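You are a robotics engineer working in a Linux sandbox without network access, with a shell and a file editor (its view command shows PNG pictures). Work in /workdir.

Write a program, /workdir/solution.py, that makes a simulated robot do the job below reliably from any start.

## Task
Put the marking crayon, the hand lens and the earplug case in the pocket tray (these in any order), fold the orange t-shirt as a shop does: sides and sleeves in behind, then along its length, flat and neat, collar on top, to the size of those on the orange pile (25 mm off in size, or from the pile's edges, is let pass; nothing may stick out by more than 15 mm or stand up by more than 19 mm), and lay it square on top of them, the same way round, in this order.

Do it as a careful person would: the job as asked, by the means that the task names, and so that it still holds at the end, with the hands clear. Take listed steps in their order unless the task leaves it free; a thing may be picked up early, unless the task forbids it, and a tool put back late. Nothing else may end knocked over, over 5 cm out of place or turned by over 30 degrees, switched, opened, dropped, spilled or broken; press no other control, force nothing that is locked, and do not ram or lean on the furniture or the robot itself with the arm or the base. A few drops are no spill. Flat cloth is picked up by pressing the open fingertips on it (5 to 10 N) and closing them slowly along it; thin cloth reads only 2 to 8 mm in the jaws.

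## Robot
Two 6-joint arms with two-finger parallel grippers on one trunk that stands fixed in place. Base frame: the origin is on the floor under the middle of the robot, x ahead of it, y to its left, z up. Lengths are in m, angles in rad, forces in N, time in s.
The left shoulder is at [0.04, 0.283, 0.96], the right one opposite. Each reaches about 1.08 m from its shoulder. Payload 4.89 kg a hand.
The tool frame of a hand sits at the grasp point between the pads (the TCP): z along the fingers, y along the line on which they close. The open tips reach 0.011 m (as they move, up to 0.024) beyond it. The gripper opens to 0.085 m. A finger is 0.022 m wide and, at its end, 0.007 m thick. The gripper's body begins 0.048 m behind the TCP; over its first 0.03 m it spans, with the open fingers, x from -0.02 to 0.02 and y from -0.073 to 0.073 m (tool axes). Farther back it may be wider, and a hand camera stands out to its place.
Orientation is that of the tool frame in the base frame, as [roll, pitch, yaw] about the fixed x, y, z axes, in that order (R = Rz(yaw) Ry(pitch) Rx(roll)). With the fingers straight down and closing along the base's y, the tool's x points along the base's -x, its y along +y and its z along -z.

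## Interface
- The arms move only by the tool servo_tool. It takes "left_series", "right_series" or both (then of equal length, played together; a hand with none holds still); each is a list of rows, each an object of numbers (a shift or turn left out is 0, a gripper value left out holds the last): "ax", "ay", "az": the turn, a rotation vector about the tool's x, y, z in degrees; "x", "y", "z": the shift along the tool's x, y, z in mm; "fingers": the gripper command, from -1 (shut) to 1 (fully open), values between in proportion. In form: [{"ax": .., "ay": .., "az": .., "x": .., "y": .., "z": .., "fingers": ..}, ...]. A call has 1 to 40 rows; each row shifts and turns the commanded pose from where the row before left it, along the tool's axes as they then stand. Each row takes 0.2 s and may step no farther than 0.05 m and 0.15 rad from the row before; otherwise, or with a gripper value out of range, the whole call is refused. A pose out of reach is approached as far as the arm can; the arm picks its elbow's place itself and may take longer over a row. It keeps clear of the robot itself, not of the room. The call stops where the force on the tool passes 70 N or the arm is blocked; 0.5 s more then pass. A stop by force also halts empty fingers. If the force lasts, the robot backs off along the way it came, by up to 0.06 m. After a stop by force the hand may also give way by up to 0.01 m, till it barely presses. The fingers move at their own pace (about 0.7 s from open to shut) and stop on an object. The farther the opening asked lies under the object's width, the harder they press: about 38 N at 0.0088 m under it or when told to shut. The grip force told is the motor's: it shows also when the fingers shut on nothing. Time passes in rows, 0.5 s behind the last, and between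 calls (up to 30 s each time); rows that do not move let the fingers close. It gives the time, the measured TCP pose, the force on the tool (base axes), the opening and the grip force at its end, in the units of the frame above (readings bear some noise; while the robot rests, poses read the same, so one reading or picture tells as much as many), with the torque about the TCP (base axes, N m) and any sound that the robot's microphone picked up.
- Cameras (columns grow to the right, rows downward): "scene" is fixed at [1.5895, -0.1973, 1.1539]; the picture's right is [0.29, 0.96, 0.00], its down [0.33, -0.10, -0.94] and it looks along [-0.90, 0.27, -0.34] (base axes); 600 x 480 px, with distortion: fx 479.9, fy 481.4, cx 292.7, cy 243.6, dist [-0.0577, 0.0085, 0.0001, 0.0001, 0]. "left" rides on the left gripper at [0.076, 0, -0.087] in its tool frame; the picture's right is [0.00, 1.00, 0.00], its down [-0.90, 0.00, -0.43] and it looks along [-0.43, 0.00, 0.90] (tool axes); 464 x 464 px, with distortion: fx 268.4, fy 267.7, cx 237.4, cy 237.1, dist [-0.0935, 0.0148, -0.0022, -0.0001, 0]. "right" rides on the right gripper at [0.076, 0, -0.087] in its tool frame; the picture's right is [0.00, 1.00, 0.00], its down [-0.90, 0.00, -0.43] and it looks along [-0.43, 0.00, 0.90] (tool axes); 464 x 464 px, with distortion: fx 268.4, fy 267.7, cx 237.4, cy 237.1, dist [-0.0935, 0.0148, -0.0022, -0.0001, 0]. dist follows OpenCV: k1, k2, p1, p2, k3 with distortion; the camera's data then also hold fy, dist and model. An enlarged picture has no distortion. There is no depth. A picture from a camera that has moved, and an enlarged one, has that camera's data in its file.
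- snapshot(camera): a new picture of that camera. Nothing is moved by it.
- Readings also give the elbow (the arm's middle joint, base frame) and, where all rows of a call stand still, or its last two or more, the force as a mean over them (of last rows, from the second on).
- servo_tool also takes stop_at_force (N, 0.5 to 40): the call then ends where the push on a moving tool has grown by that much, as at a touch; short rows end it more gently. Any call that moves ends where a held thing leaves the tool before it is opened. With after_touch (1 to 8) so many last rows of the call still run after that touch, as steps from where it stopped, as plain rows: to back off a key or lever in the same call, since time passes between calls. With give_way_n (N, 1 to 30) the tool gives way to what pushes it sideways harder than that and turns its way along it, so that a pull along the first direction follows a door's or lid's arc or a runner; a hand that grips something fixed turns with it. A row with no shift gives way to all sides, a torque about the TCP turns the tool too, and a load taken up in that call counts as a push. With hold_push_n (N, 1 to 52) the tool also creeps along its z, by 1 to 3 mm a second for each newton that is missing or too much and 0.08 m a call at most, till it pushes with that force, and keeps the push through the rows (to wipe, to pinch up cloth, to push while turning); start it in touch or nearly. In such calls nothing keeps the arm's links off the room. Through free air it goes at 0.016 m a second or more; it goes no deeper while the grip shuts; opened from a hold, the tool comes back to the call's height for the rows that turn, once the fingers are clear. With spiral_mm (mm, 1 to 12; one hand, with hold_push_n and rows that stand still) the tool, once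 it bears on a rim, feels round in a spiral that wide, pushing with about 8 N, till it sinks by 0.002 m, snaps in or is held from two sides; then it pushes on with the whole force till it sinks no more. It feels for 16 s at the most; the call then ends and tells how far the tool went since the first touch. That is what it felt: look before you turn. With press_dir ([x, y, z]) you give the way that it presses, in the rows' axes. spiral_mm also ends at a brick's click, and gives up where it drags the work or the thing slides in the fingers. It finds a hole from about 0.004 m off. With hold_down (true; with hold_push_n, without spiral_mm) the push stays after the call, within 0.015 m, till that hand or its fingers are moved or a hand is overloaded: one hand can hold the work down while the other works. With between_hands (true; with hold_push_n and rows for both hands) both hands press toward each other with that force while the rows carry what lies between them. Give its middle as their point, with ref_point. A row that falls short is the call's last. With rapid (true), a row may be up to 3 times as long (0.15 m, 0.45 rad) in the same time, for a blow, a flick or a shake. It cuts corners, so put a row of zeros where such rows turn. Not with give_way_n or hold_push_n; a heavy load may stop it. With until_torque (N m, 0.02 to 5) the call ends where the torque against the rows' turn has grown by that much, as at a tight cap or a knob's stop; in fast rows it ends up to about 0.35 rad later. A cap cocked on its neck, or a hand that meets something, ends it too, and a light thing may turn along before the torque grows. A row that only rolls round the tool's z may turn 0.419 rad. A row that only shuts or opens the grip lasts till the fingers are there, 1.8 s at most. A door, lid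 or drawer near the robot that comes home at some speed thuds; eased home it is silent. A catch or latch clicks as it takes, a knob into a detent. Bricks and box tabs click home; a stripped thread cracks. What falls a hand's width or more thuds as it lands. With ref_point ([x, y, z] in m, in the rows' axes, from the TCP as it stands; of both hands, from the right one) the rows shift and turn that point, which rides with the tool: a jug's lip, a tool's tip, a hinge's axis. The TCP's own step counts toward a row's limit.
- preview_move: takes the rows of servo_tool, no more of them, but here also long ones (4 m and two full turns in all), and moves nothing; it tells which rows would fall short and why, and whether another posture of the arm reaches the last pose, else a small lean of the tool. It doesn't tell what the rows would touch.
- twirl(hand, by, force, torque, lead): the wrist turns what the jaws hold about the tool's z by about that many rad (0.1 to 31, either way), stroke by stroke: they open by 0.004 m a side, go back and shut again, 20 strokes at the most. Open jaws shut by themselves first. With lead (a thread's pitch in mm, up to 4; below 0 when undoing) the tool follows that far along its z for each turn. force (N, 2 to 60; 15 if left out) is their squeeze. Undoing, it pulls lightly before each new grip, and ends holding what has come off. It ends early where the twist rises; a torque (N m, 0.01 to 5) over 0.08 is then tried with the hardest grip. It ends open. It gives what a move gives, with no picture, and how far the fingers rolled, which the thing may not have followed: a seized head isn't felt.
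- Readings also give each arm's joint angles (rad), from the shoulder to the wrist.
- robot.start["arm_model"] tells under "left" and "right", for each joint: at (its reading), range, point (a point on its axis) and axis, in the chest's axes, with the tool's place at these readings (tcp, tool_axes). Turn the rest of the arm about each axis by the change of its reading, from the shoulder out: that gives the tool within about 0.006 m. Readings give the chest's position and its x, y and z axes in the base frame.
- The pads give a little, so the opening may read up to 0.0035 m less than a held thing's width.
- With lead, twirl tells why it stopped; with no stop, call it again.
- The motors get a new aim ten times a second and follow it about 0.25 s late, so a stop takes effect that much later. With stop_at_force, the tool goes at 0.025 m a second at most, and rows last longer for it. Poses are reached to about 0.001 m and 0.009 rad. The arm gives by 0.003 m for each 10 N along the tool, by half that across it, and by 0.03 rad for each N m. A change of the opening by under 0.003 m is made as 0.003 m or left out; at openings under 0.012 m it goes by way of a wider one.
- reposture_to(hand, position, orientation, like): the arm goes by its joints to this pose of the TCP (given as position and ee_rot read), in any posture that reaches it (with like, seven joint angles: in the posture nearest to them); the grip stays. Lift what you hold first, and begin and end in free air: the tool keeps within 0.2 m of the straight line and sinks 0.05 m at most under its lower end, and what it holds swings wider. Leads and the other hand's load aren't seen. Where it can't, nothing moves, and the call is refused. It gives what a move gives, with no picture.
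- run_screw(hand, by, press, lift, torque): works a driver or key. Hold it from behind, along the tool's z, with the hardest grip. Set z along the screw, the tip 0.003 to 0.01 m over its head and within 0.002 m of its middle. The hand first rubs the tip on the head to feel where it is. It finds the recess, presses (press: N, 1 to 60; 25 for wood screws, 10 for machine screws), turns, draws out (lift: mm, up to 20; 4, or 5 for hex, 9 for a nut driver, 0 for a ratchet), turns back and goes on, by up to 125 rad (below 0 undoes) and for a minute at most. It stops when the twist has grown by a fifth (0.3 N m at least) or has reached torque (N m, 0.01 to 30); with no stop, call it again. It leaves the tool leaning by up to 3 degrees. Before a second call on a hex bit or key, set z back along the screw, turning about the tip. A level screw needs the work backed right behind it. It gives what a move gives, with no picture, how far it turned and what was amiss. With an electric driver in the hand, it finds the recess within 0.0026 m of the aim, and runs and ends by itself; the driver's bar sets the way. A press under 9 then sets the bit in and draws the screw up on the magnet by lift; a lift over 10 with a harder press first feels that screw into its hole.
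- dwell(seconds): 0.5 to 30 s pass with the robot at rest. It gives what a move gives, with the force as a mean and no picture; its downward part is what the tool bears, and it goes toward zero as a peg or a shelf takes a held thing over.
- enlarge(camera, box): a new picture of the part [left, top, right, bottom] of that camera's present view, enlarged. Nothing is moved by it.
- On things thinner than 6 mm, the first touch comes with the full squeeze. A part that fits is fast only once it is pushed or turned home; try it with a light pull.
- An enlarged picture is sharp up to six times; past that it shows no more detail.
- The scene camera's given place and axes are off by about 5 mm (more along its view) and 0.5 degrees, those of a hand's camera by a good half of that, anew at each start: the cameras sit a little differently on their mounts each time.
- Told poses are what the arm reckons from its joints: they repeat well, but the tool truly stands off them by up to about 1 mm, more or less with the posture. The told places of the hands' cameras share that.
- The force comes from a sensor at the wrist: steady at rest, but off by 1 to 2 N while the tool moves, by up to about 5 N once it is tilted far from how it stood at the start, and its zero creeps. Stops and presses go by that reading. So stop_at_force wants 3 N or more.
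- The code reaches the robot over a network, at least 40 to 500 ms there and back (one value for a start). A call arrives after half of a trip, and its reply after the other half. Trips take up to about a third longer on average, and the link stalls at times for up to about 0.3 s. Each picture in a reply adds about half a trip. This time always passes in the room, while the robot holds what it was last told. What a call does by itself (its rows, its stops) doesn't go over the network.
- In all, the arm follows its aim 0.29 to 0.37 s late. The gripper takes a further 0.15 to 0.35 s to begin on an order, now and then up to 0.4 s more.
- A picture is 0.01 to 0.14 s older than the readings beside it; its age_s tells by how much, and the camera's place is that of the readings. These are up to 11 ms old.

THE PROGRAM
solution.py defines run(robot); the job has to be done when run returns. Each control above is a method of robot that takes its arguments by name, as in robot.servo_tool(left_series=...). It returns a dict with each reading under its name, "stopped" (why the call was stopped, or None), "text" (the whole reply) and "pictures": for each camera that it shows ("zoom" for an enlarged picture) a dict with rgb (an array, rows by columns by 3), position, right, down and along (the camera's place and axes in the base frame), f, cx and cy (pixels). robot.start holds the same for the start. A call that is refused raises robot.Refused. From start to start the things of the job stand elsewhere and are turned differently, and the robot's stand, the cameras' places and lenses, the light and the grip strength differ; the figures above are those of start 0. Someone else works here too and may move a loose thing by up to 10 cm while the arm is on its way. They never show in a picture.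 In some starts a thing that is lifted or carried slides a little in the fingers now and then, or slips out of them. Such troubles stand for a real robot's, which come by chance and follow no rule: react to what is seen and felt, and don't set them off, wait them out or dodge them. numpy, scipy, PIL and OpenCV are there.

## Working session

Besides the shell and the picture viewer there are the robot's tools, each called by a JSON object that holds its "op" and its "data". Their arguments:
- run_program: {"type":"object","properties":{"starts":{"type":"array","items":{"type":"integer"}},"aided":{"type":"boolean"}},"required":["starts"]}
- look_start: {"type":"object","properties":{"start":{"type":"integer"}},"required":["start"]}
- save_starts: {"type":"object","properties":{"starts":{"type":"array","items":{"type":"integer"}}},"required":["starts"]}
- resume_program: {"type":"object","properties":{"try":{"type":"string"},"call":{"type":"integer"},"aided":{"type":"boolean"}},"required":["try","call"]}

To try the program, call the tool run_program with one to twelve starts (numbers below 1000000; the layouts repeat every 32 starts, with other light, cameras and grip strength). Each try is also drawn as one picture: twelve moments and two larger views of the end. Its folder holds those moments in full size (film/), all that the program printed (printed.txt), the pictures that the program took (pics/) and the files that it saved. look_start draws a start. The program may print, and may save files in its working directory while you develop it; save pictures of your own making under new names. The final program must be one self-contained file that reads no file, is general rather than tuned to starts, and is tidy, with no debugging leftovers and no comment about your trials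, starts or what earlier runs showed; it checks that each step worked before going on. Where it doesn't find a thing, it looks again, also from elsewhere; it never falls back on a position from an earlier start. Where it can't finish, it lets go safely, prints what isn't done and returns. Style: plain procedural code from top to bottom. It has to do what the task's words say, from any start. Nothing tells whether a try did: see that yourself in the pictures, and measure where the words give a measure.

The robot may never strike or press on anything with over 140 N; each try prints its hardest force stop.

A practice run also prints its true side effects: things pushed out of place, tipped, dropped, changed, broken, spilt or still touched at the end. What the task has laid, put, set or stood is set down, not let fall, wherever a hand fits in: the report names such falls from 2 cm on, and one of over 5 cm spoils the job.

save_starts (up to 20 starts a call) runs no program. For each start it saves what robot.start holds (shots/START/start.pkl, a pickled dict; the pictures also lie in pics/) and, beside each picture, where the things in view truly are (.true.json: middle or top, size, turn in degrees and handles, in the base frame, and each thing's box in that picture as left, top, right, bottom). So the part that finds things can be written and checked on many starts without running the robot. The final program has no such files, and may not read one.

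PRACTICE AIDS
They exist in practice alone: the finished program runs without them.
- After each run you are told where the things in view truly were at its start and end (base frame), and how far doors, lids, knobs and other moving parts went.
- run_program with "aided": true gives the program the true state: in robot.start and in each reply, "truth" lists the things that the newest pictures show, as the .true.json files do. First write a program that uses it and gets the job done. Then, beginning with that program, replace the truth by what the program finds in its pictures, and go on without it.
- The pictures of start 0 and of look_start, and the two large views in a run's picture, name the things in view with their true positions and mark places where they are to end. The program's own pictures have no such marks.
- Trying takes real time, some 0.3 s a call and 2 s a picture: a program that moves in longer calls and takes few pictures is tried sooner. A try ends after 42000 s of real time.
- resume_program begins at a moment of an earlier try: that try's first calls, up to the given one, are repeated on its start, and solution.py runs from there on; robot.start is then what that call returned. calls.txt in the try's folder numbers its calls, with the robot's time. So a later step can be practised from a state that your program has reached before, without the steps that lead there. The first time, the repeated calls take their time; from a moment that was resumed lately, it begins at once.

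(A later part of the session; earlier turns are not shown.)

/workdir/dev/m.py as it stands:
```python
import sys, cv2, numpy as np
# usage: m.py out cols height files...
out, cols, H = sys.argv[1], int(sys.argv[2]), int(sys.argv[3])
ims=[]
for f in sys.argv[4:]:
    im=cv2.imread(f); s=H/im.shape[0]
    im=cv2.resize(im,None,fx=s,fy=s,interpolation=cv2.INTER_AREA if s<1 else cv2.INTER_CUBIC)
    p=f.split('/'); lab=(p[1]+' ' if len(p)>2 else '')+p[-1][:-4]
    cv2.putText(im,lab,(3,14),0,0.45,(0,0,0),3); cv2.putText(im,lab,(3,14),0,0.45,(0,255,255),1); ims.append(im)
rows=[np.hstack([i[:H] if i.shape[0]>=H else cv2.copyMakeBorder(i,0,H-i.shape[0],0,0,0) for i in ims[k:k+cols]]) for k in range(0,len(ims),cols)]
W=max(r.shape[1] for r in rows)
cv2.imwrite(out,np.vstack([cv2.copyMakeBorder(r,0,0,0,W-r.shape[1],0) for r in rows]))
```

{"op": "run_program", "data": {"starts": [1,3,4,5,6,14,17,20,22,25,28,29], "aided": true}}

```text
start 1: the program ran to its end; ended at 19 s after 15 calls; force stops 0; side effects: wj tee is still touched; picture: runs/007_start1/film.png
truly, at the start (base frame, m): marking crayon middle [0.757, -0.277, 0.748], turned -32.0 degrees; pocket tray top [0.79, 0.437, 0.744], turned -81.0 degrees; hand lens middle [1.082, -0.188, 0.749], turned 72.0 degrees; earplug case middle [0.914, -0.211, 0.75], turned -118.0 degrees; orange t-shirt middle [0.785, 0.069, 0.758], its own corners (two of the hem, then the upper outer ends) [[0.843, 0.326, 0.742], [0.857, 0.26, 0.742], [0.891, 0.182, 0.773], [0.712, 0.074, 0.768]], the middle of its top edge [0.815, -0.082, 0.755], 28% lying open; pocket tray middle [0.79, 0.437, 0.755], turned -81.0 degrees
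truly, at the end (base frame, m): marking crayon middle [0.757, -0.277, 0.748], turned -32.0 degrees; pocket tray top [0.79, 0.437, 0.744], turned -81.0 degrees; hand lens middle [1.082, -0.188, 0.749], turned 72.0 degrees; earplug case middle [0.914, -0.211, 0.75], turned -118.0 degrees; orange t-shirt middle [0.795, 0.067, 0.8], its own corners (two of the hem, then the upper outer ends) [[0.856, 0.333, 0.881], [0.87, 0.262, 0.742], [0.897, 0.174, 0.771], [0.733, 0.059, 0.854]], the middle of its top edge [0.805, -0.087, 0.763], 25% lying open; pocket tray middle [0.79, 0.437, 0.755], turned -81.0 degrees
variant 0 1798585002.7229908
[53|12.1] down left p=[0.8468 0.3025 0.7675] F=[-0.6, -0.5, 7.9] gap=0.0408 grip=2 right p=[ 0.7367 -0.0866  0.7821] F=[0.4, 0.2, 0.5] gap=0.0396 grip=0
[170|14.3] shut left p=[0.8468 0.3029 0.769 ] F=[-1.0, 0.1, 8.7] gap=0.0060 grip=12 right p=[ 0.7367 -0.0873  0.7828] F=[-0.8, -0.2, 1.9] gap=0.0080 grip=19
[259|16.1] up left p=[0.846  0.3028 0.7853] F=[-0.2, -0.4, 0.0] gap=0.0048 grip=20 right p=[ 0.7366 -0.0871  0.8019] F=[0.2, 0.4, -0.1] gap=0.0076 grip=18
[305|17.1] again left p=[0.846  0.3028 0.7853] F=[0.0, -0.5, 0.0] gap=0.0048 grip=20 right p=[ 0.7366 -0.0871  0.802 ] F=[0.3, 0.3, -0.1] gap=0.0076 grip=18
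[366|18.5] lift left p=[0.8455 0.3023 0.9053] F=[-0.4, -0.1, -0.7] gap=0.0048 grip=20 right p=[ 0.7369 -0.0869  0.9215] F=[0.4, 0.8, -0.7] gap=0.0076 grip=18

start 3: the program ran to its end; ended at 20 s after 15 calls; force stops 0; side effects: wj tee is still touched; picture: runs/007_start3/film.png
truly, at the start (base frame, m): marking crayon middle [0.669, -0.456, 0.748], turned -101.0 degrees; pocket tray top [0.715, 0.202, 0.744], turned -95.0 degrees; hand lens middle [0.917, -0.369, 0.749], turned 50.0 degrees; earplug case middle [0.784, -0.479, 0.75], turned -30.0 degrees; orange t-shirt middle [0.775, -0.167, 0.758], its own corners (two of the hem, then the upper outer ends) [[0.85, 0.086, 0.742], [0.859, 0.019, 0.742], [0.888, -0.061, 0.773], [0.702, -0.158, 0.768]], the middle of its top edge [0.795, -0.32, 0.755], 28% lying open; pocket tray middle [0.715, 0.202, 0.755], turned -95.0 degrees
truly, at the end (base frame, m): marking crayon middle [0.669, -0.456, 0.748], turned -101.0 degrees; pocket tray top [0.715, 0.202, 0.744], turned -95.0 degrees; hand lens middle [0.917, -0.369, 0.749], turned 50.0 degrees; earplug case middle [0.784, -0.479, 0.75], turned -30.0 degrees; orange t-shirt middle [0.783, -0.172, 0.8], its own corners (two of the hem, then the upper outer ends) [[0.863, 0.091, 0.881], [0.872, 0.019, 0.742], [0.895, -0.073, 0.77], [0.722, -0.174, 0.856]], the middle of its top edge [0.782, -0.325, 0.764], 25% lying open; pocket tray middle [0.715, 0.202, 0.755], turned -95.0 degrees; folded orange t-shirt middle [0.833, -0.702, 0.769], turned -97.0 degrees; folded orange t-shirt middle [0.837, -0.702, 0.749], turned -100.0 degrees
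variant 1 1798584977.8820758
[37|12.2] down left p=[0.8514 0.0619 0.7679] F=[-1.0, -0.4, 6.8] gap=0.0405 grip=2 right p=[ 0.7158 -0.3201  0.7825] F=[0.2, 0.6, 1.2] gap=0.0405 grip=0
[186|15.5] shut left p=[0.8517 0.0618 0.7691] F=[-0.2, -1.1, 7.5] gap=0.0055 grip=16 right p=[ 0.7157 -0.3204  0.7827] F=[-0.1, 0.5, 1.8] gap=0.0076 grip=23
[284|17.4] up left p=[0.8504 0.0615 0.7841] F=[0.0, 0.1, -0.1] gap=0.0051 grip=16 right p=[ 0.7164 -0.3201  0.8015] F=[0.7, 1.2, -0.1] gap=0.0076 grip=23
[328|18.3] again left p=[0.8504 0.0615 0.7841] F=[0.1, 0.1, -0.1] gap=0.0051 grip=15 right p=[ 0.7164 -0.3201  0.8014] F=[0.8, 1.2, -0.4] gap=0.0076 grip=22
[387|19.6] lift left p=[0.8508 0.0612 0.9036] F=[0.0, 0.1, -0.6] gap=0.0051 grip=15 right p=[ 0.7167 -0.3201  0.922 ] F=[-0.2, 0.3, -1.0] gap=0.0076 grip=23

start 4: the program ran to its end; ended at 25 s after 15 calls; force stops 0; side effects: wj tee is still touched; picture: runs/007_start4/film.png
truly, at the start (base frame, m): marking crayon middle [0.772, -0.4, 0.748], turned -49.0 degrees; pocket tray top [0.83, 0.268, 0.744], turned -80.0 degrees; hand lens middle [0.957, -0.44, 0.749], turned -64.0 degrees; earplug case middle [0.954, -0.344, 0.75], turned -89.0 degrees; orange t-shirt middle [0.805, -0.083, 0.758], its own corners (two of the hem, then the upper outer ends) [[0.838, 0.179, 0.742], [0.858, 0.115, 0.742], [0.9, 0.04, 0.773], [0.732, -0.085, 0.768]], the middle of its top edge [0.85, -0.23, 0.755], 28% lying open; pocket tray middle [0.83, 0.268, 0.755], turned -80.0 degrees
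truly, at the end (base frame, m): marking crayon middle [0.772, -0.4, 0.748], turned -49.0 degrees; pocket tray top [0.83, 0.268, 0.744], turned -80.0 degrees; hand lens middle [0.957, -0.44, 0.749], turned -64.0 degrees; earplug case middle [0.954, -0.344, 0.75], turned -89.0 degrees; orange t-shirt middle [0.816, -0.083, 0.795], its own corners (two of the hem, then the upper outer ends) [[0.846, 0.19, 0.888], [0.87, 0.12, 0.742], [0.905, 0.036, 0.772], [0.765, -0.104, 0.84]], the middle of its top edge [0.841, -0.235, 0.756], 25% lying open; pocket tray middle [0.83, 0.268, 0.755], turned -80.0 degrees
variant 2 1798585001.939065
[55|12.5] down left p=[0.8441 0.1554 0.7682] F=[-0.9, 0.0, 7.7] gap=0.0408 grip=1 right p=[ 0.7726 -0.2424  0.7827] F=[0.4, 0.1, 0.7] gap=0.0396 grip=0
[500|21.5] shut left p=[0.843  0.1559 0.7709] F=[0.4, -0.7, 2.8] gap=0.0064 grip=4 right p=[ 0.7726 -0.2422  0.7888] F=[0.2, -0.2, 0.2] gap=0.0088 grip=6
[550|22.6] up left p=[0.8429 0.1564 0.7898] F=[0.1, -0.6, -0.5] gap=0.0060 grip=4 right p=[ 0.7729 -0.2421  0.8085] F=[0.7, 0.7, -0.6] gap=0.0084 grip=5
[582|23.5] again left p=[0.8429 0.1564 0.7897] F=[0.1, -0.4, -0.5] gap=0.0060 grip=4 right p=[ 0.7728 -0.242   0.8084] F=[0.7, 0.3, -0.4] gap=0.0084 grip=5
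[635|24.9] lift left p=[0.8437 0.1556 0.9104] F=[-0.1, -0.3, -0.3] gap=0.0060 grip=4 right p=[ 0.7727 -0.2428  0.9283] F=[-0.2, 0.4, -0.4] gap=0.0084 grip=5

start 5: the program ran to its end; ended at 21 s after 16 calls; force stops 0; side effects: wj tee is still touched; picture: runs/007_start5/film.png
truly, at the start (base frame, m): marking crayon middle [0.685, -0.029, 0.748], turned 169.0 degrees; hand lens middle [0.959, 0.025, 0.749], turned 127.0 degrees; earplug case middle [0.875, 0.041, 0.75], turned 15.0 degrees; orange t-shirt middle [0.772, 0.305, 0.758], its own corners (two of the hem, then the upper outer ends) [[0.825, 0.563, 0.742], [0.84, 0.497, 0.742], [0.876, 0.42, 0.773], [0.699, 0.308, 0.768]], the middle of its top edge [0.805, 0.154, 0.755], 28% lying open; folded orange t-shirt middle [0.819, -0.279, 0.769], turned -95.0 degrees; folded orange t-shirt middle [0.824, -0.281, 0.749], turned -97.0 degrees
truly, at the end (base frame, m): marking crayon middle [0.685, -0.029, 0.748], turned 169.0 degrees; hand lens middle [0.959, 0.025, 0.749], turned 127.0 degrees; earplug case middle [0.875, 0.041, 0.75], turned 15.0 degrees; orange t-shirt middle [0.782, 0.302, 0.803], its own corners (two of the hem, then the upper outer ends) [[0.836, 0.57, 0.887], [0.851, 0.5, 0.742], [0.883, 0.409, 0.77], [0.724, 0.291, 0.85]], the middle of its top edge [0.788, 0.145, 0.764], 25% lying open; pocket tray middle [0.777, 0.714, 0.755], turned -83.0 degrees
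variant 3 1798584999.8125775
[54|12.3] down left p=[0.8284 0.5388 0.7683] F=[-0.9, -0.6, 6.8] gap=0.0406 grip=2 right p=[0.7271 0.1473 0.7826] F=[0.3, 0.6, 0.9] gap=0.0402 grip=0
[177|14.9] half left p=[0.8287 0.5395 0.7701] F=[-0.9, 0.0, 5.4] gap=0.0090 grip=5 right p=[0.7265 0.1474 0.7841] F=[-0.3, 0.1, 1.4] gap=0.0066 grip=24
[275|16.9] shut left p=[0.8285 0.5394 0.7737] F=[-0.3, 0.5, 0.0] gap=0.0047 grip=26 right p=[0.7269 0.1471 0.7899] F=[0.0, 0.3, -0.3] gap=0.0066 grip=23
[329|18.1] up left p=[0.8283 0.5394 0.7938] F=[-0.2, 0.2, -0.6] gap=0.0047 grip=26 right p=[0.727  0.1469 0.8096] F=[-0.3, 0.3, -0.9] gap=0.0066 grip=23
[369|19.0] again left p=[0.8283 0.5394 0.7938] F=[-0.3, 0.3, -0.7] gap=0.0047 grip=26 right p=[0.727  0.1469 0.8096] F=[-0.3, 0.3, -0.9] gap=0.0066 grip=23
[428|20.4] lift left p=[0.8282 0.5393 0.9134] F=[-0.3, -0.4, -0.7] gap=0.0047 grip=26 right p=[0.727  0.1476 0.9297] F=[-0.2, 0.7, -1.1] gap=0.0066 grip=23

start 6: the program ran to its end; ended at 17 s after 15 calls; force stops 0; side effects: wj tee is still touched; picture: runs/007_start6/film.png
truly, at the start (base frame, m): marking crayon middle [0.717, -0.33, 0.748], turned -66.0 degrees; pocket tray top [0.825, 0.387, 0.744], turned -93.0 degrees; hand lens middle [0.95, -0.302, 0.749], turned -18.0 degrees; earplug case middle [0.82, -0.343, 0.75], turned 119.0 degrees; orange t-shirt middle [0.878, 0.019, 0.758], its own corners (two of the hem, then the upper outer ends) [[0.917, 0.28, 0.742], [0.936, 0.215, 0.742], [0.976, 0.14, 0.773], [0.804, 0.019, 0.768]], the middle of its top edge [0.919, -0.129, 0.755], 28% lying open; folded orange t-shirt middle [0.959, -0.582, 0.769], turned -96.0 degrees; folded orange t-shirt middle [0.963, -0.583, 0.749], turned -99.0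 degrees
truly, at the end (base frame, m): marking crayon middle [0.717, -0.33, 0.748], turned -66.0 degrees; pocket tray top [0.825, 0.387, 0.744], turned -93.0 degrees; hand lens middle [0.95, -0.302, 0.749], turned -18.0 degrees; earplug case middle [0.82, -0.343, 0.75], turned 119.0 degrees; orange t-shirt middle [0.889, 0.017, 0.801], its own corners (two of the hem, then the upper outer ends) [[0.93, 0.289, 0.886], [0.949, 0.218, 0.742], [0.984, 0.131, 0.77], [0.831, 0.004, 0.853]], the middle of its top edge [0.907, -0.137, 0.765], 25% lying open; pocket tray middle [0.825, 0.387, 0.755], turned -93.0 degrees
variant 4 1798585002.6348336
[49|10.2] down left p=[0.9219 0.2564 0.7675] F=[0.0, -0.3, 4.4] gap=0.0400 grip=1 right p=[ 0.8406 -0.1395  0.7827] F=[0.5, 0.4, 0.3] gap=0.0400 grip=0
[194|13.3] shut left p=[0.9218 0.2561 0.7689] F=[0.2, 0.7, 5.9] gap=0.0044 grip=39 right p=[ 0.8402 -0.1394  0.7827] F=[-0.1, 0.3, 1.7] gap=0.0072 grip=26
[252|14.5] up left p=[0.9218 0.2563 0.7857] F=[0.6, -0.5, -0.6] gap=0.0044 grip=39 right p=[ 0.8408 -0.1392  0.802 ] F=[0.3, 0.5, -0.1] gap=0.0068 grip=25
[309|15.8] again left p=[0.9217 0.2564 0.7889] F=[0.6, -0.3, -1.1] gap=0.0044 grip=39 right p=[ 0.841  -0.1393  0.8052] F=[-0.1, 0.3, -0.5] gap=0.0068 grip=25
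[374|17.2] lift left p=[0.922  0.2569 0.9091] F=[0.1, -0.8, -0.7] gap=0.0044 grip=39 right p=[ 0.8413 -0.1399  0.925 ] F=[0.3, 0.3, -0.7] gap=0.0068 grip=26

start 14: the program ran to its end; ended at 25 s after 15 calls; force stops 0; side effects: wj tee is still touched; picture: runs/007_start14/film.png
truly, at the start (base frame, m): marking crayon middle [0.662, -0.17, 0.748], turned -59.0 degrees; pocket tray top [0.841, 0.492, 0.744], turned -83.0 degrees; hand lens middle [0.88, -0.125, 0.749], turned 170.0 degrees; earplug case middle [0.803, -0.204, 0.75], turned -18.0 degrees; orange t-shirt middle [0.749, 0.106, 0.758], its own corners (two of the hem, then the upper outer ends) [[0.791, 0.367, 0.742], [0.809, 0.302, 0.742], [0.848, 0.226, 0.773], [0.675, 0.106, 0.768]], the middle of its top edge [0.789, -0.043, 0.755], 28% lying open; folded orange t-shirt middle [0.892, -0.451, 0.769], turned -94.0 degrees; folded orange t-shirt middle [0.897, -0.452, 0.749], turned -96.0 degrees; pocket tray middle [0.841, 0.492, 0.755], turned -83.0 degrees
truly, at the end (base frame, m): marking crayon middle [0.662, -0.17, 0.748], turned -59.0 degrees; pocket tray top [0.841, 0.492, 0.744], turned -83.0 degrees; hand lens middle [0.88, -0.125, 0.749], turned 170.0 degrees; earplug case middle [0.803, -0.204, 0.75], turned -18.0 degrees; orange t-shirt middle [0.76, 0.107, 0.796], its own corners (two of the hem, then the upper outer ends) [[0.804, 0.373, 0.885], [0.822, 0.306, 0.742], [0.854, 0.222, 0.771], [0.706, 0.089, 0.845]], the middle of its top edge [0.773, -0.043, 0.759], 24% lying open; pocket tray middle [0.841, 0.492, 0.755], turned -83.0 degrees
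variant 5 1798584977.8409762
[38|12.1] down left p=[0.7956 0.3432 0.7677] F=[-1.5, -0.2, 7.0] gap=0.0408 grip=2 right p=[ 0.711  -0.0528  0.7827] F=[-0.3, 0.2, 0.5] gap=0.0396 grip=0
[449|20.2] shut left p=[0.7963 0.3428 0.7693] F=[-1.8, 0.4, 8.9] gap=0.0068 grip=8 right p=[ 0.711  -0.0526  0.7827] F=[-0.2, -0.4, 1.8] gap=0.0077 grip=12
[539|21.9] up left p=[0.7953 0.3426 0.7851] F=[-0.2, -0.1, -0.5] gap=0.0048 grip=23 right p=[ 0.7109 -0.0527  0.802 ] F=[0.1, -0.3, -0.3] gap=0.0071 grip=12
[588|23.2] again left p=[0.7954 0.3426 0.7881] F=[-0.3, -0.3, -0.6] gap=0.0048 grip=24 right p=[ 0.7107 -0.0529  0.8051] F=[-0.1, -0.2, -0.3] gap=0.0071 grip=12
[638|24.6] lift left p=[0.7948 0.3423 0.9085] F=[-0.3, 0.0, -0.4] gap=0.0048 grip=23 right p=[ 0.711  -0.0526  0.9259] F=[-0.2, -0.5, -0.1] gap=0.0071 grip=12

start 17: the program ran to its end; ended at 26 s after 15 calls; force stops 0; side effects: wj tee is still touched; picture: runs/007_start17/film.png
truly, at the start (base frame, m): marking crayon middle [0.855, -0.375, 0.748], turned -85.0 degrees; pocket tray top [0.829, 0.265, 0.744], turned -77.0 degrees; hand lens middle [1.074, -0.37, 0.749], turned 104.0 degrees; earplug case middle [0.958, -0.363, 0.75], turned 8.0 degrees; orange t-shirt middle [0.849, -0.101, 0.758], its own corners (two of the hem, then the upper outer ends) [[0.872, 0.162, 0.742], [0.894, 0.098, 0.742], [0.939, 0.025, 0.773], [0.776, -0.106, 0.768]], the middle of its top edge [0.899, -0.247, 0.755], 28% lying open
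truly, at the end (base frame, m): marking crayon middle [0.855, -0.375, 0.748], turned -85.0 degrees; pocket tray top [0.829, 0.265, 0.744], turned -77.0 degrees; hand lens middle [1.074, -0.37, 0.749], turned 104.0 degrees; earplug case middle [0.958, -0.363, 0.75], turned 8.0 degrees; orange t-shirt middle [0.859, -0.102, 0.803], its own corners (two of the hem, then the upper outer ends) [[0.876, 0.164, 0.885], [0.907, 0.105, 0.742], [0.948, 0.017, 0.77], [0.799, -0.118, 0.862]], the middle of its top edge [0.888, -0.255, 0.765], 25% lying open; pocket tray middle [0.829, 0.265, 0.755], turned -77.0 degrees
variant 6 1798584977.9852364
[39|11.8] down left p=[0.8786 0.1383 0.769 ] F=[-0.2, -0.7, 8.1] gap=0.0403 grip=2 right p=[ 0.8219 -0.2621  0.7829] F=[-0.4, 0.3, 0.8] gap=0.0403 grip=0
[505|20.9] shut left p=[0.8787 0.1386 0.772 ] F=[0.0, 0.0, 2.5] gap=0.0052 grip=6 right p=[ 0.8215 -0.2622  0.7885] F=[-0.3, 1.2, 0.2] gap=0.0081 grip=15
[565|22.1] up left p=[0.878  0.1386 0.7916] F=[0.0, 0.1, -0.3] gap=0.0052 grip=6 right p=[ 0.8215 -0.2622  0.808 ] F=[0.3, 1.1, -1.4] gap=0.0081 grip=15
[620|23.6] again left p=[0.8781 0.1386 0.7947] F=[0.5, -0.1, -0.2] gap=0.0052 grip=5 right p=[ 0.8213 -0.262   0.8113] F=[0.4, 0.5, -0.3] gap=0.0081 grip=15
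[676|25.1] lift left p=[0.8779 0.1385 0.9138] F=[0.0, 0.1, -0.7] gap=0.0052 grip=6 right p=[ 0.8211 -0.2624  0.9309] F=[-0.8, 0.4, -0.5] gap=0.0081 grip=15

start 20: the program ran to its end; ended at 32 s after 16 calls; force stops 0; side effects: wj tee is still touched; picture: runs/007_start20/film.png
truly, at the start (base frame, m): marking crayon middle [0.675, -0.275, 0.748], turned -126.0 degrees; pocket tray top [0.804, 0.348, 0.744], turned -89.0 degrees; hand lens middle [0.95, -0.335, 0.749], turned 152.0 degrees; earplug case middle [0.761, -0.33, 0.75], turned -4.0 degrees; orange t-shirt middle [0.822, 0.011, 0.758], its own corners (two of the hem, then the upper outer ends) [[0.862, 0.272, 0.742], [0.881, 0.207, 0.742], [0.92, 0.131, 0.773], [0.748, 0.011, 0.768]], the middle of its top edge [0.862, -0.137, 0.755], 28% lying open
truly, at the end (base frame, m): marking crayon middle [0.675, -0.275, 0.748], turned -126.0 degrees; pocket tray top [0.804, 0.348, 0.744], turned -89.0 degrees; hand lens middle [0.95, -0.335, 0.749], turned 152.0 degrees; earplug case middle [0.761, -0.33, 0.75], turned -4.0 degrees; orange t-shirt middle [0.832, 0.01, 0.803], its own corners (two of the hem, then the upper outer ends) [[0.873, 0.276, 0.89], [0.893, 0.209, 0.742], [0.927, 0.123, 0.771], [0.779, -0.006, 0.852]], the middle of its top edge [0.85, -0.144, 0.765], 25% lying open; pocket tray middle [0.804, 0.348, 0.755], turned -89.0 degrees
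variant 7 1798584976.0076144
[87|17.0] down left p=[0.8674 0.2478 0.7683] F=[-1.2, -0.6, 4.9] gap=0.0405 grip=2 right p=[ 0.7847 -0.1471  0.7826] F=[0.1, -0.4, 0.4] gap=0.0399 grip=0
[408|24.4] half left p=[0.8675 0.248  0.7703] F=[0.2, -0.6, 4.2] gap=0.0069 grip=6 right p=[ 0.7853 -0.1471  0.7846] F=[-0.3, 0.1, 1.1] gap=0.0075 grip=12
[487|26.0] shut left p=[0.8667 0.2481 0.7736] F=[0.2, -0.6, 0.0] gap=0.0063 grip=5 right p=[ 0.7855 -0.1469  0.7903] F=[-0.2, -0.3, 0.1] gap=0.0072 grip=11
[554|27.3] up left p=[0.8669 0.2478 0.7941] F=[-0.2, -0.7, -0.4] gap=0.0063 grip=4 right p=[ 0.7854 -0.147   0.8099] F=[0.0, 0.1, -0.3] gap=0.0072 grip=12
[608|28.9] again left p=[0.8667 0.2479 0.7965] F=[0.2, -0.3, -0.4] gap=0.0063 grip=4 right p=[ 0.7852 -0.1469  0.813 ] F=[-0.4, 0.5, -0.3] gap=0.0072 grip=12
[664|30.4] lift left p=[0.8666 0.2482 0.9164] F=[0.1, -0.7, -0.6] gap=0.0063 grip=4 right p=[ 0.7852 -0.1468  0.9334] F=[-0.5, 0.3, -1.1] gap=0.0072 grip=12

start 22: the program ran to its end; ended at 26 s after 15 calls; force stops 0; side effects: wj tee is still touched; picture: runs/007_start22/film.png
truly, at the start (base frame, m): marking crayon middle [0.682, -0.239, 0.748], turned 98.0 degrees; pocket tray top [0.714, 0.455, 0.744], turned -89.0 degrees; hand lens middle [0.978, -0.162, 0.749], turned 174.0 degrees; earplug case middle [0.856, -0.241, 0.75], turned 17.0 degrees; orange t-shirt middle [0.807, 0.067, 0.758], its own corners (two of the hem, then the upper outer ends) [[0.873, 0.323, 0.742], [0.885, 0.256, 0.742], [0.917, 0.177, 0.773], [0.734, 0.074, 0.768]], the middle of its top edge [0.833, -0.085, 0.755], 28% lying open; pocket tray middle [0.714, 0.455, 0.755], turned -89.0 degrees
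truly, at the end (base frame, m): marking crayon middle [0.682, -0.239, 0.748], turned 98.0 degrees; pocket tray top [0.714, 0.455, 0.744], turned -89.0 degrees; hand lens middle [0.978, -0.162, 0.749], turned 174.0 degrees; earplug case middle [0.856, -0.241, 0.75], turned 17.0 degrees; orange t-shirt middle [0.818, 0.067, 0.798], its own corners (two of the hem, then the upper outer ends) [[0.886, 0.329, 0.886], [0.897, 0.258, 0.742], [0.922, 0.172, 0.772], [0.761, 0.055, 0.854]], the middle of its top edge [0.819, -0.085, 0.761], 24% lying open; pocket tray middle [0.714, 0.455, 0.755], turned -89.0 degrees; folded orange t-shirt middle [0.834, -0.5, 0.769], turned -97.0 degrees; folded orange t-shirt middle [0.838, -0.5, 0.749], turned -100.0 degrees
variant 8 1798584974.0673752
[39|13.2] down left p=[0.8762 0.2987 0.7687] F=[-0.7, 0.0, 6.7] gap=0.0407 grip=1 right p=[ 0.7541 -0.0869  0.7823] F=[0.6, 0.0, 0.7] gap=0.0400 grip=0
[357|19.1] shut left p=[0.8755 0.2983 0.77  ] F=[-0.5, 0.1, 7.9] gap=0.0063 grip=9 right p=[ 0.7544 -0.0872  0.7824] F=[-0.3, 0.2, 1.4] gap=0.0078 grip=19
[463|21.2] up left p=[0.8749 0.2985 0.7859] F=[-0.1, 0.1, -0.2] gap=0.0048 grip=29 right p=[ 0.7544 -0.0873  0.8016] F=[0.1, -0.2, -0.9] gap=0.0078 grip=19
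[580|23.6] again left p=[0.8754 0.2984 0.7897] F=[0.1, -0.1, -0.1] gap=0.0048 grip=29 right p=[ 0.7546 -0.0872  0.8054] F=[0.3, -0.1, -0.8] gap=0.0070 grip=29
[634|25.2] lift left p=[0.875  0.2984 0.9094] F=[-0.2, -0.6, 0.0] gap=0.0048 grip=29 right p=[ 0.7537 -0.0871  0.9254] F=[0.1, -0.5, -0.8] gap=0.0070 grip=28

start 25: the program ran to its end; ended at 26 s after 15 calls; force stops 0; side effects: wj tee is still touched; picture: runs/007_start25/film.png
truly, at the start (base frame, m): marking crayon middle [0.755, -0.351, 0.748], turned -71.0 degrees; pocket tray top [0.837, 0.383, 0.744], turned -97.0 degrees; hand lens middle [0.888, -0.211, 0.749], turned 124.0 degrees; earplug case middle [0.979, -0.302, 0.75], turned -89.0 degrees; orange t-shirt middle [0.804, 0.015, 0.758], its own corners (two of the hem, then the upper outer ends) [[0.858, 0.273, 0.742], [0.872, 0.207, 0.742], [0.908, 0.13, 0.773], [0.73, 0.018, 0.768]], the middle of its top edge [0.837, -0.136, 0.755], 28% lying open
truly, at the end (base frame, m): marking crayon middle [0.755, -0.351, 0.748], turned -71.0 degrees; pocket tray top [0.837, 0.383, 0.744], turned -97.0 degrees; hand lens middle [0.888, -0.211, 0.749], turned 124.0 degrees; earplug case middle [0.979, -0.302, 0.75], turned -89.0 degrees; orange t-shirt middle [0.815, 0.014, 0.798], its own corners (two of the hem, then the upper outer ends) [[0.87, 0.28, 0.885], [0.886, 0.21, 0.742], [0.913, 0.124, 0.772], [0.761, 0.0, 0.85]], the middle of its top edge [0.823, -0.14, 0.759], 24% lying open; pocket tray middle [0.837, 0.383, 0.755], turned -97.0 degrees
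variant 9 1798584997.4527724
[52|12.6] down left p=[0.8614 0.2488 0.7684] F=[-1.1, -2.1, 8.7] gap=0.0408 grip=2 right p=[ 0.7579 -0.142   0.7828] F=[0.2, -0.1, 0.5] gap=0.0397 grip=0
[454|20.3] shut left p=[0.862  0.2492 0.7698] F=[-1.1, 0.1, 9.4] gap=0.0048 grip=39 right p=[ 0.7576 -0.1431  0.7829] F=[0.3, 0.3, 2.1] gap=0.0077 grip=11
[527|21.6] up left p=[0.8613 0.2498 0.7854] F=[0.3, -0.1, -0.4] gap=0.0048 grip=38 right p=[ 0.7577 -0.1428  0.8023] F=[0.9, 0.3, -0.9] gap=0.0077 grip=10
[609|23.8] again left p=[0.861  0.2496 0.7897] F=[0.4, -0.7, -0.5] gap=0.0048 grip=38 right p=[ 0.7578 -0.1424  0.8065] F=[0.5, 0.5, -0.4] gap=0.0064 grip=28
[666|25.3] lift left p=[0.8608 0.2488 0.9096] F=[0.0, -0.5, -0.1] gap=0.0048 grip=38 right p=[ 0.7586 -0.1423  0.9258] F=[0.5, 0.5, -0.7] gap=0.0064 grip=29

start 28: the program ran to its end; ended at 29 s after 15 calls; force stops 0; side effects: wj tee is still touched; picture: runs/007_start28/film.png
truly, at the start (base frame, m): marking crayon middle [0.7, -0.448, 0.748], turned 177.0 degrees; pocket tray top [0.884, 0.246, 0.744], turned -69.0 degrees; hand lens middle [0.965, -0.41, 0.749], turned -136.0 degrees; earplug case middle [0.848, -0.476, 0.75], turned 28.0 degrees; orange t-shirt middle [0.798, -0.137, 0.758], its own corners (two of the hem, then the upper outer ends) [[0.863, 0.119, 0.742], [0.875, 0.053, 0.742], [0.907, -0.026, 0.773], [0.725, -0.13, 0.768]], the middle of its top edge [0.824, -0.289, 0.755], 28% lying open
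truly, at the end (base frame, m): marking crayon middle [0.7, -0.448, 0.748], turned 177.0 degrees; pocket tray top [0.884, 0.246, 0.744], turned -69.0 degrees; hand lens middle [0.965, -0.41, 0.749], turned -136.0 degrees; earplug case middle [0.848, -0.476, 0.75], turned 28.0 degrees; orange t-shirt middle [0.807, -0.144, 0.806], its own corners (two of the hem, then the upper outer ends) [[0.876, 0.125, 0.89], [0.888, 0.055, 0.742], [0.916, -0.046, 0.767], [0.747, -0.147, 0.863]], the middle of its top edge [0.808, -0.299, 0.77], 25% lying open; pocket tray middle [0.884, 0.246, 0.755], turned -69.0 degrees
variant 10 1798584977.9007576
[36|10.8] down left p=[0.8656 0.0958 0.7688] F=[-1.4, -0.4, 6.2] gap=0.0405 grip=1 right p=[ 0.7461 -0.2917  0.7827] F=[0.2, 0.2, 0.4] gap=0.0405 grip=0
[611|23.3] shut left p=[0.8655 0.096  0.7721] F=[-0.5, 0.4, 0.8] gap=0.0048 grip=26 right p=[ 0.7459 -0.2916  0.7885] F=[0.3, 0.2, -0.2] gap=0.0083 grip=11
[664|24.5] up left p=[0.8651 0.0956 0.7912] F=[-0.4, 0.3, -0.4] gap=0.0048 grip=26 right p=[ 0.746  -0.2915  0.8082] F=[0.2, 0.3, -0.3] gap=0.0083 grip=10
[753|26.8] again left p=[0.865  0.0957 0.7955] F=[-0.3, 0.5, -0.4] gap=0.0044 grip=40 right p=[ 0.7463 -0.2914  0.8124] F=[0.3, 0.1, -0.7] gap=0.0068 grip=40
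[795|28.2] lift left p=[0.865  0.0954 0.915 ] F=[-0.7, 0.3, -0.2] gap=0.0044 grip=40 right p=[ 0.7462 -0.2915  0.9326] F=[0.3, 0.4, -0.7] gap=0.0068 grip=39

start 29: the program ran to its end; ended at 24 s after 16 calls; force stops 0; side effects: wj tee is still touched; picture: runs/007_start29/film.png
truly, at the start (base frame, m): marking crayon middle [0.665, -0.293, 0.748], turned 119.0 degrees; pocket tray top [0.884, 0.385, 0.744], turned -115.0 degrees; hand lens middle [0.848, -0.252, 0.749], turned 94.0 degrees; earplug case middle [0.839, -0.313, 0.75], turned -23.0 degrees; orange t-shirt middle [0.825, 0.017, 0.758], its own corners (two of the hem, then the upper outer ends) [[0.879, 0.275, 0.742], [0.894, 0.209, 0.742], [0.929, 0.132, 0.773], [0.751, 0.02, 0.768]], the middle of its top edge [0.858, -0.134, 0.755], 28% lying open; folded orange t-shirt middle [0.847, -0.559, 0.769], turned -81.0 degrees; folded orange t-shirt middle [0.849, -0.546, 0.749], turned -84.0 degrees
truly, at the end (base frame, m): marking crayon middle [0.665, -0.293, 0.748], turned 119.0 degrees; pocket tray top [0.884, 0.385, 0.744], turned -115.0 degrees; hand lens middle [0.848, -0.252, 0.749], turned 94.0 degrees; earplug case middle [0.839, -0.313, 0.75], turned -23.0 degrees; orange t-shirt middle [0.837, 0.014, 0.807], its own corners (two of the hem, then the upper outer ends) [[0.891, 0.278, 0.89], [0.891, 0.234, 0.848], [0.942, 0.119, 0.767], [0.775, 0.002, 0.847]], the middle of its top edge [0.843, -0.144, 0.766], 24% lying open; pocket tray middle [0.884, 0.385, 0.755], turned -115.0 degrees
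variant 11 1798585000.0215614
[48|11.9] down left p=[0.882  0.2506 0.7683] F=[-1.2, -0.5, 7.0] gap=0.0407 grip=1 right p=[ 0.7789 -0.1406  0.7823] F=[-0.2, 0.4, 1.3] gap=0.0400 grip=0
[255|15.8] half left p=[0.883  0.2506 0.7706] F=[0.5, 0.4, 6.0] gap=0.0084 grip=2 right p=[ 0.7783 -0.1409  0.7841] F=[-0.4, 0.1, 0.8] gap=0.0092 grip=4
[358|17.9] shut left p=[0.882  0.2503 0.7736] F=[0.3, -0.1, 0.0] gap=0.0053 grip=18 right p=[ 0.7791 -0.1408  0.7901] F=[-0.1, 0.8, 0.0] gap=0.0068 grip=18
[420|19.1] up left p=[0.8819 0.2503 0.7935] F=[0.2, 0.2, -0.5] gap=0.0053 grip=18 right p=[ 0.7791 -0.1408  0.81  ] F=[0.2, 0.2, -0.2] gap=0.0068 grip=18
[520|21.3] again left p=[0.882  0.2503 0.7976] F=[0.2, 0.2, -0.5] gap=0.0053 grip=22 right p=[ 0.7789 -0.1408  0.8141] F=[-0.1, 0.5, -0.3] gap=0.0068 grip=18
[577|22.9] lift left p=[0.8816 0.2509 0.9178] F=[0.1, 0.2, -0.2] gap=0.0053 grip=22 right p=[ 0.7795 -0.1404  0.9346] F=[0.1, 0.5, -0.6] gap=0.0068 grip=18
```

```bash
cd /workdir
python3 dev/m.py tmp/m.png 6 310 $(for s in 1 4 14 17 25 29; do echo runs/007_start$s/o_r.png; done) $(for s in 1 4 14 17 25 29; do echo runs/007_start$s/o_l.png; done) $(for s in 1 4 14 17 25 29; do echo runs/007_start$s/lens.png; done) $(for s in 1 4 14 17 25 29; do echo runs/007_start$s/heap.png; done)
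```

```text
(no output)
```

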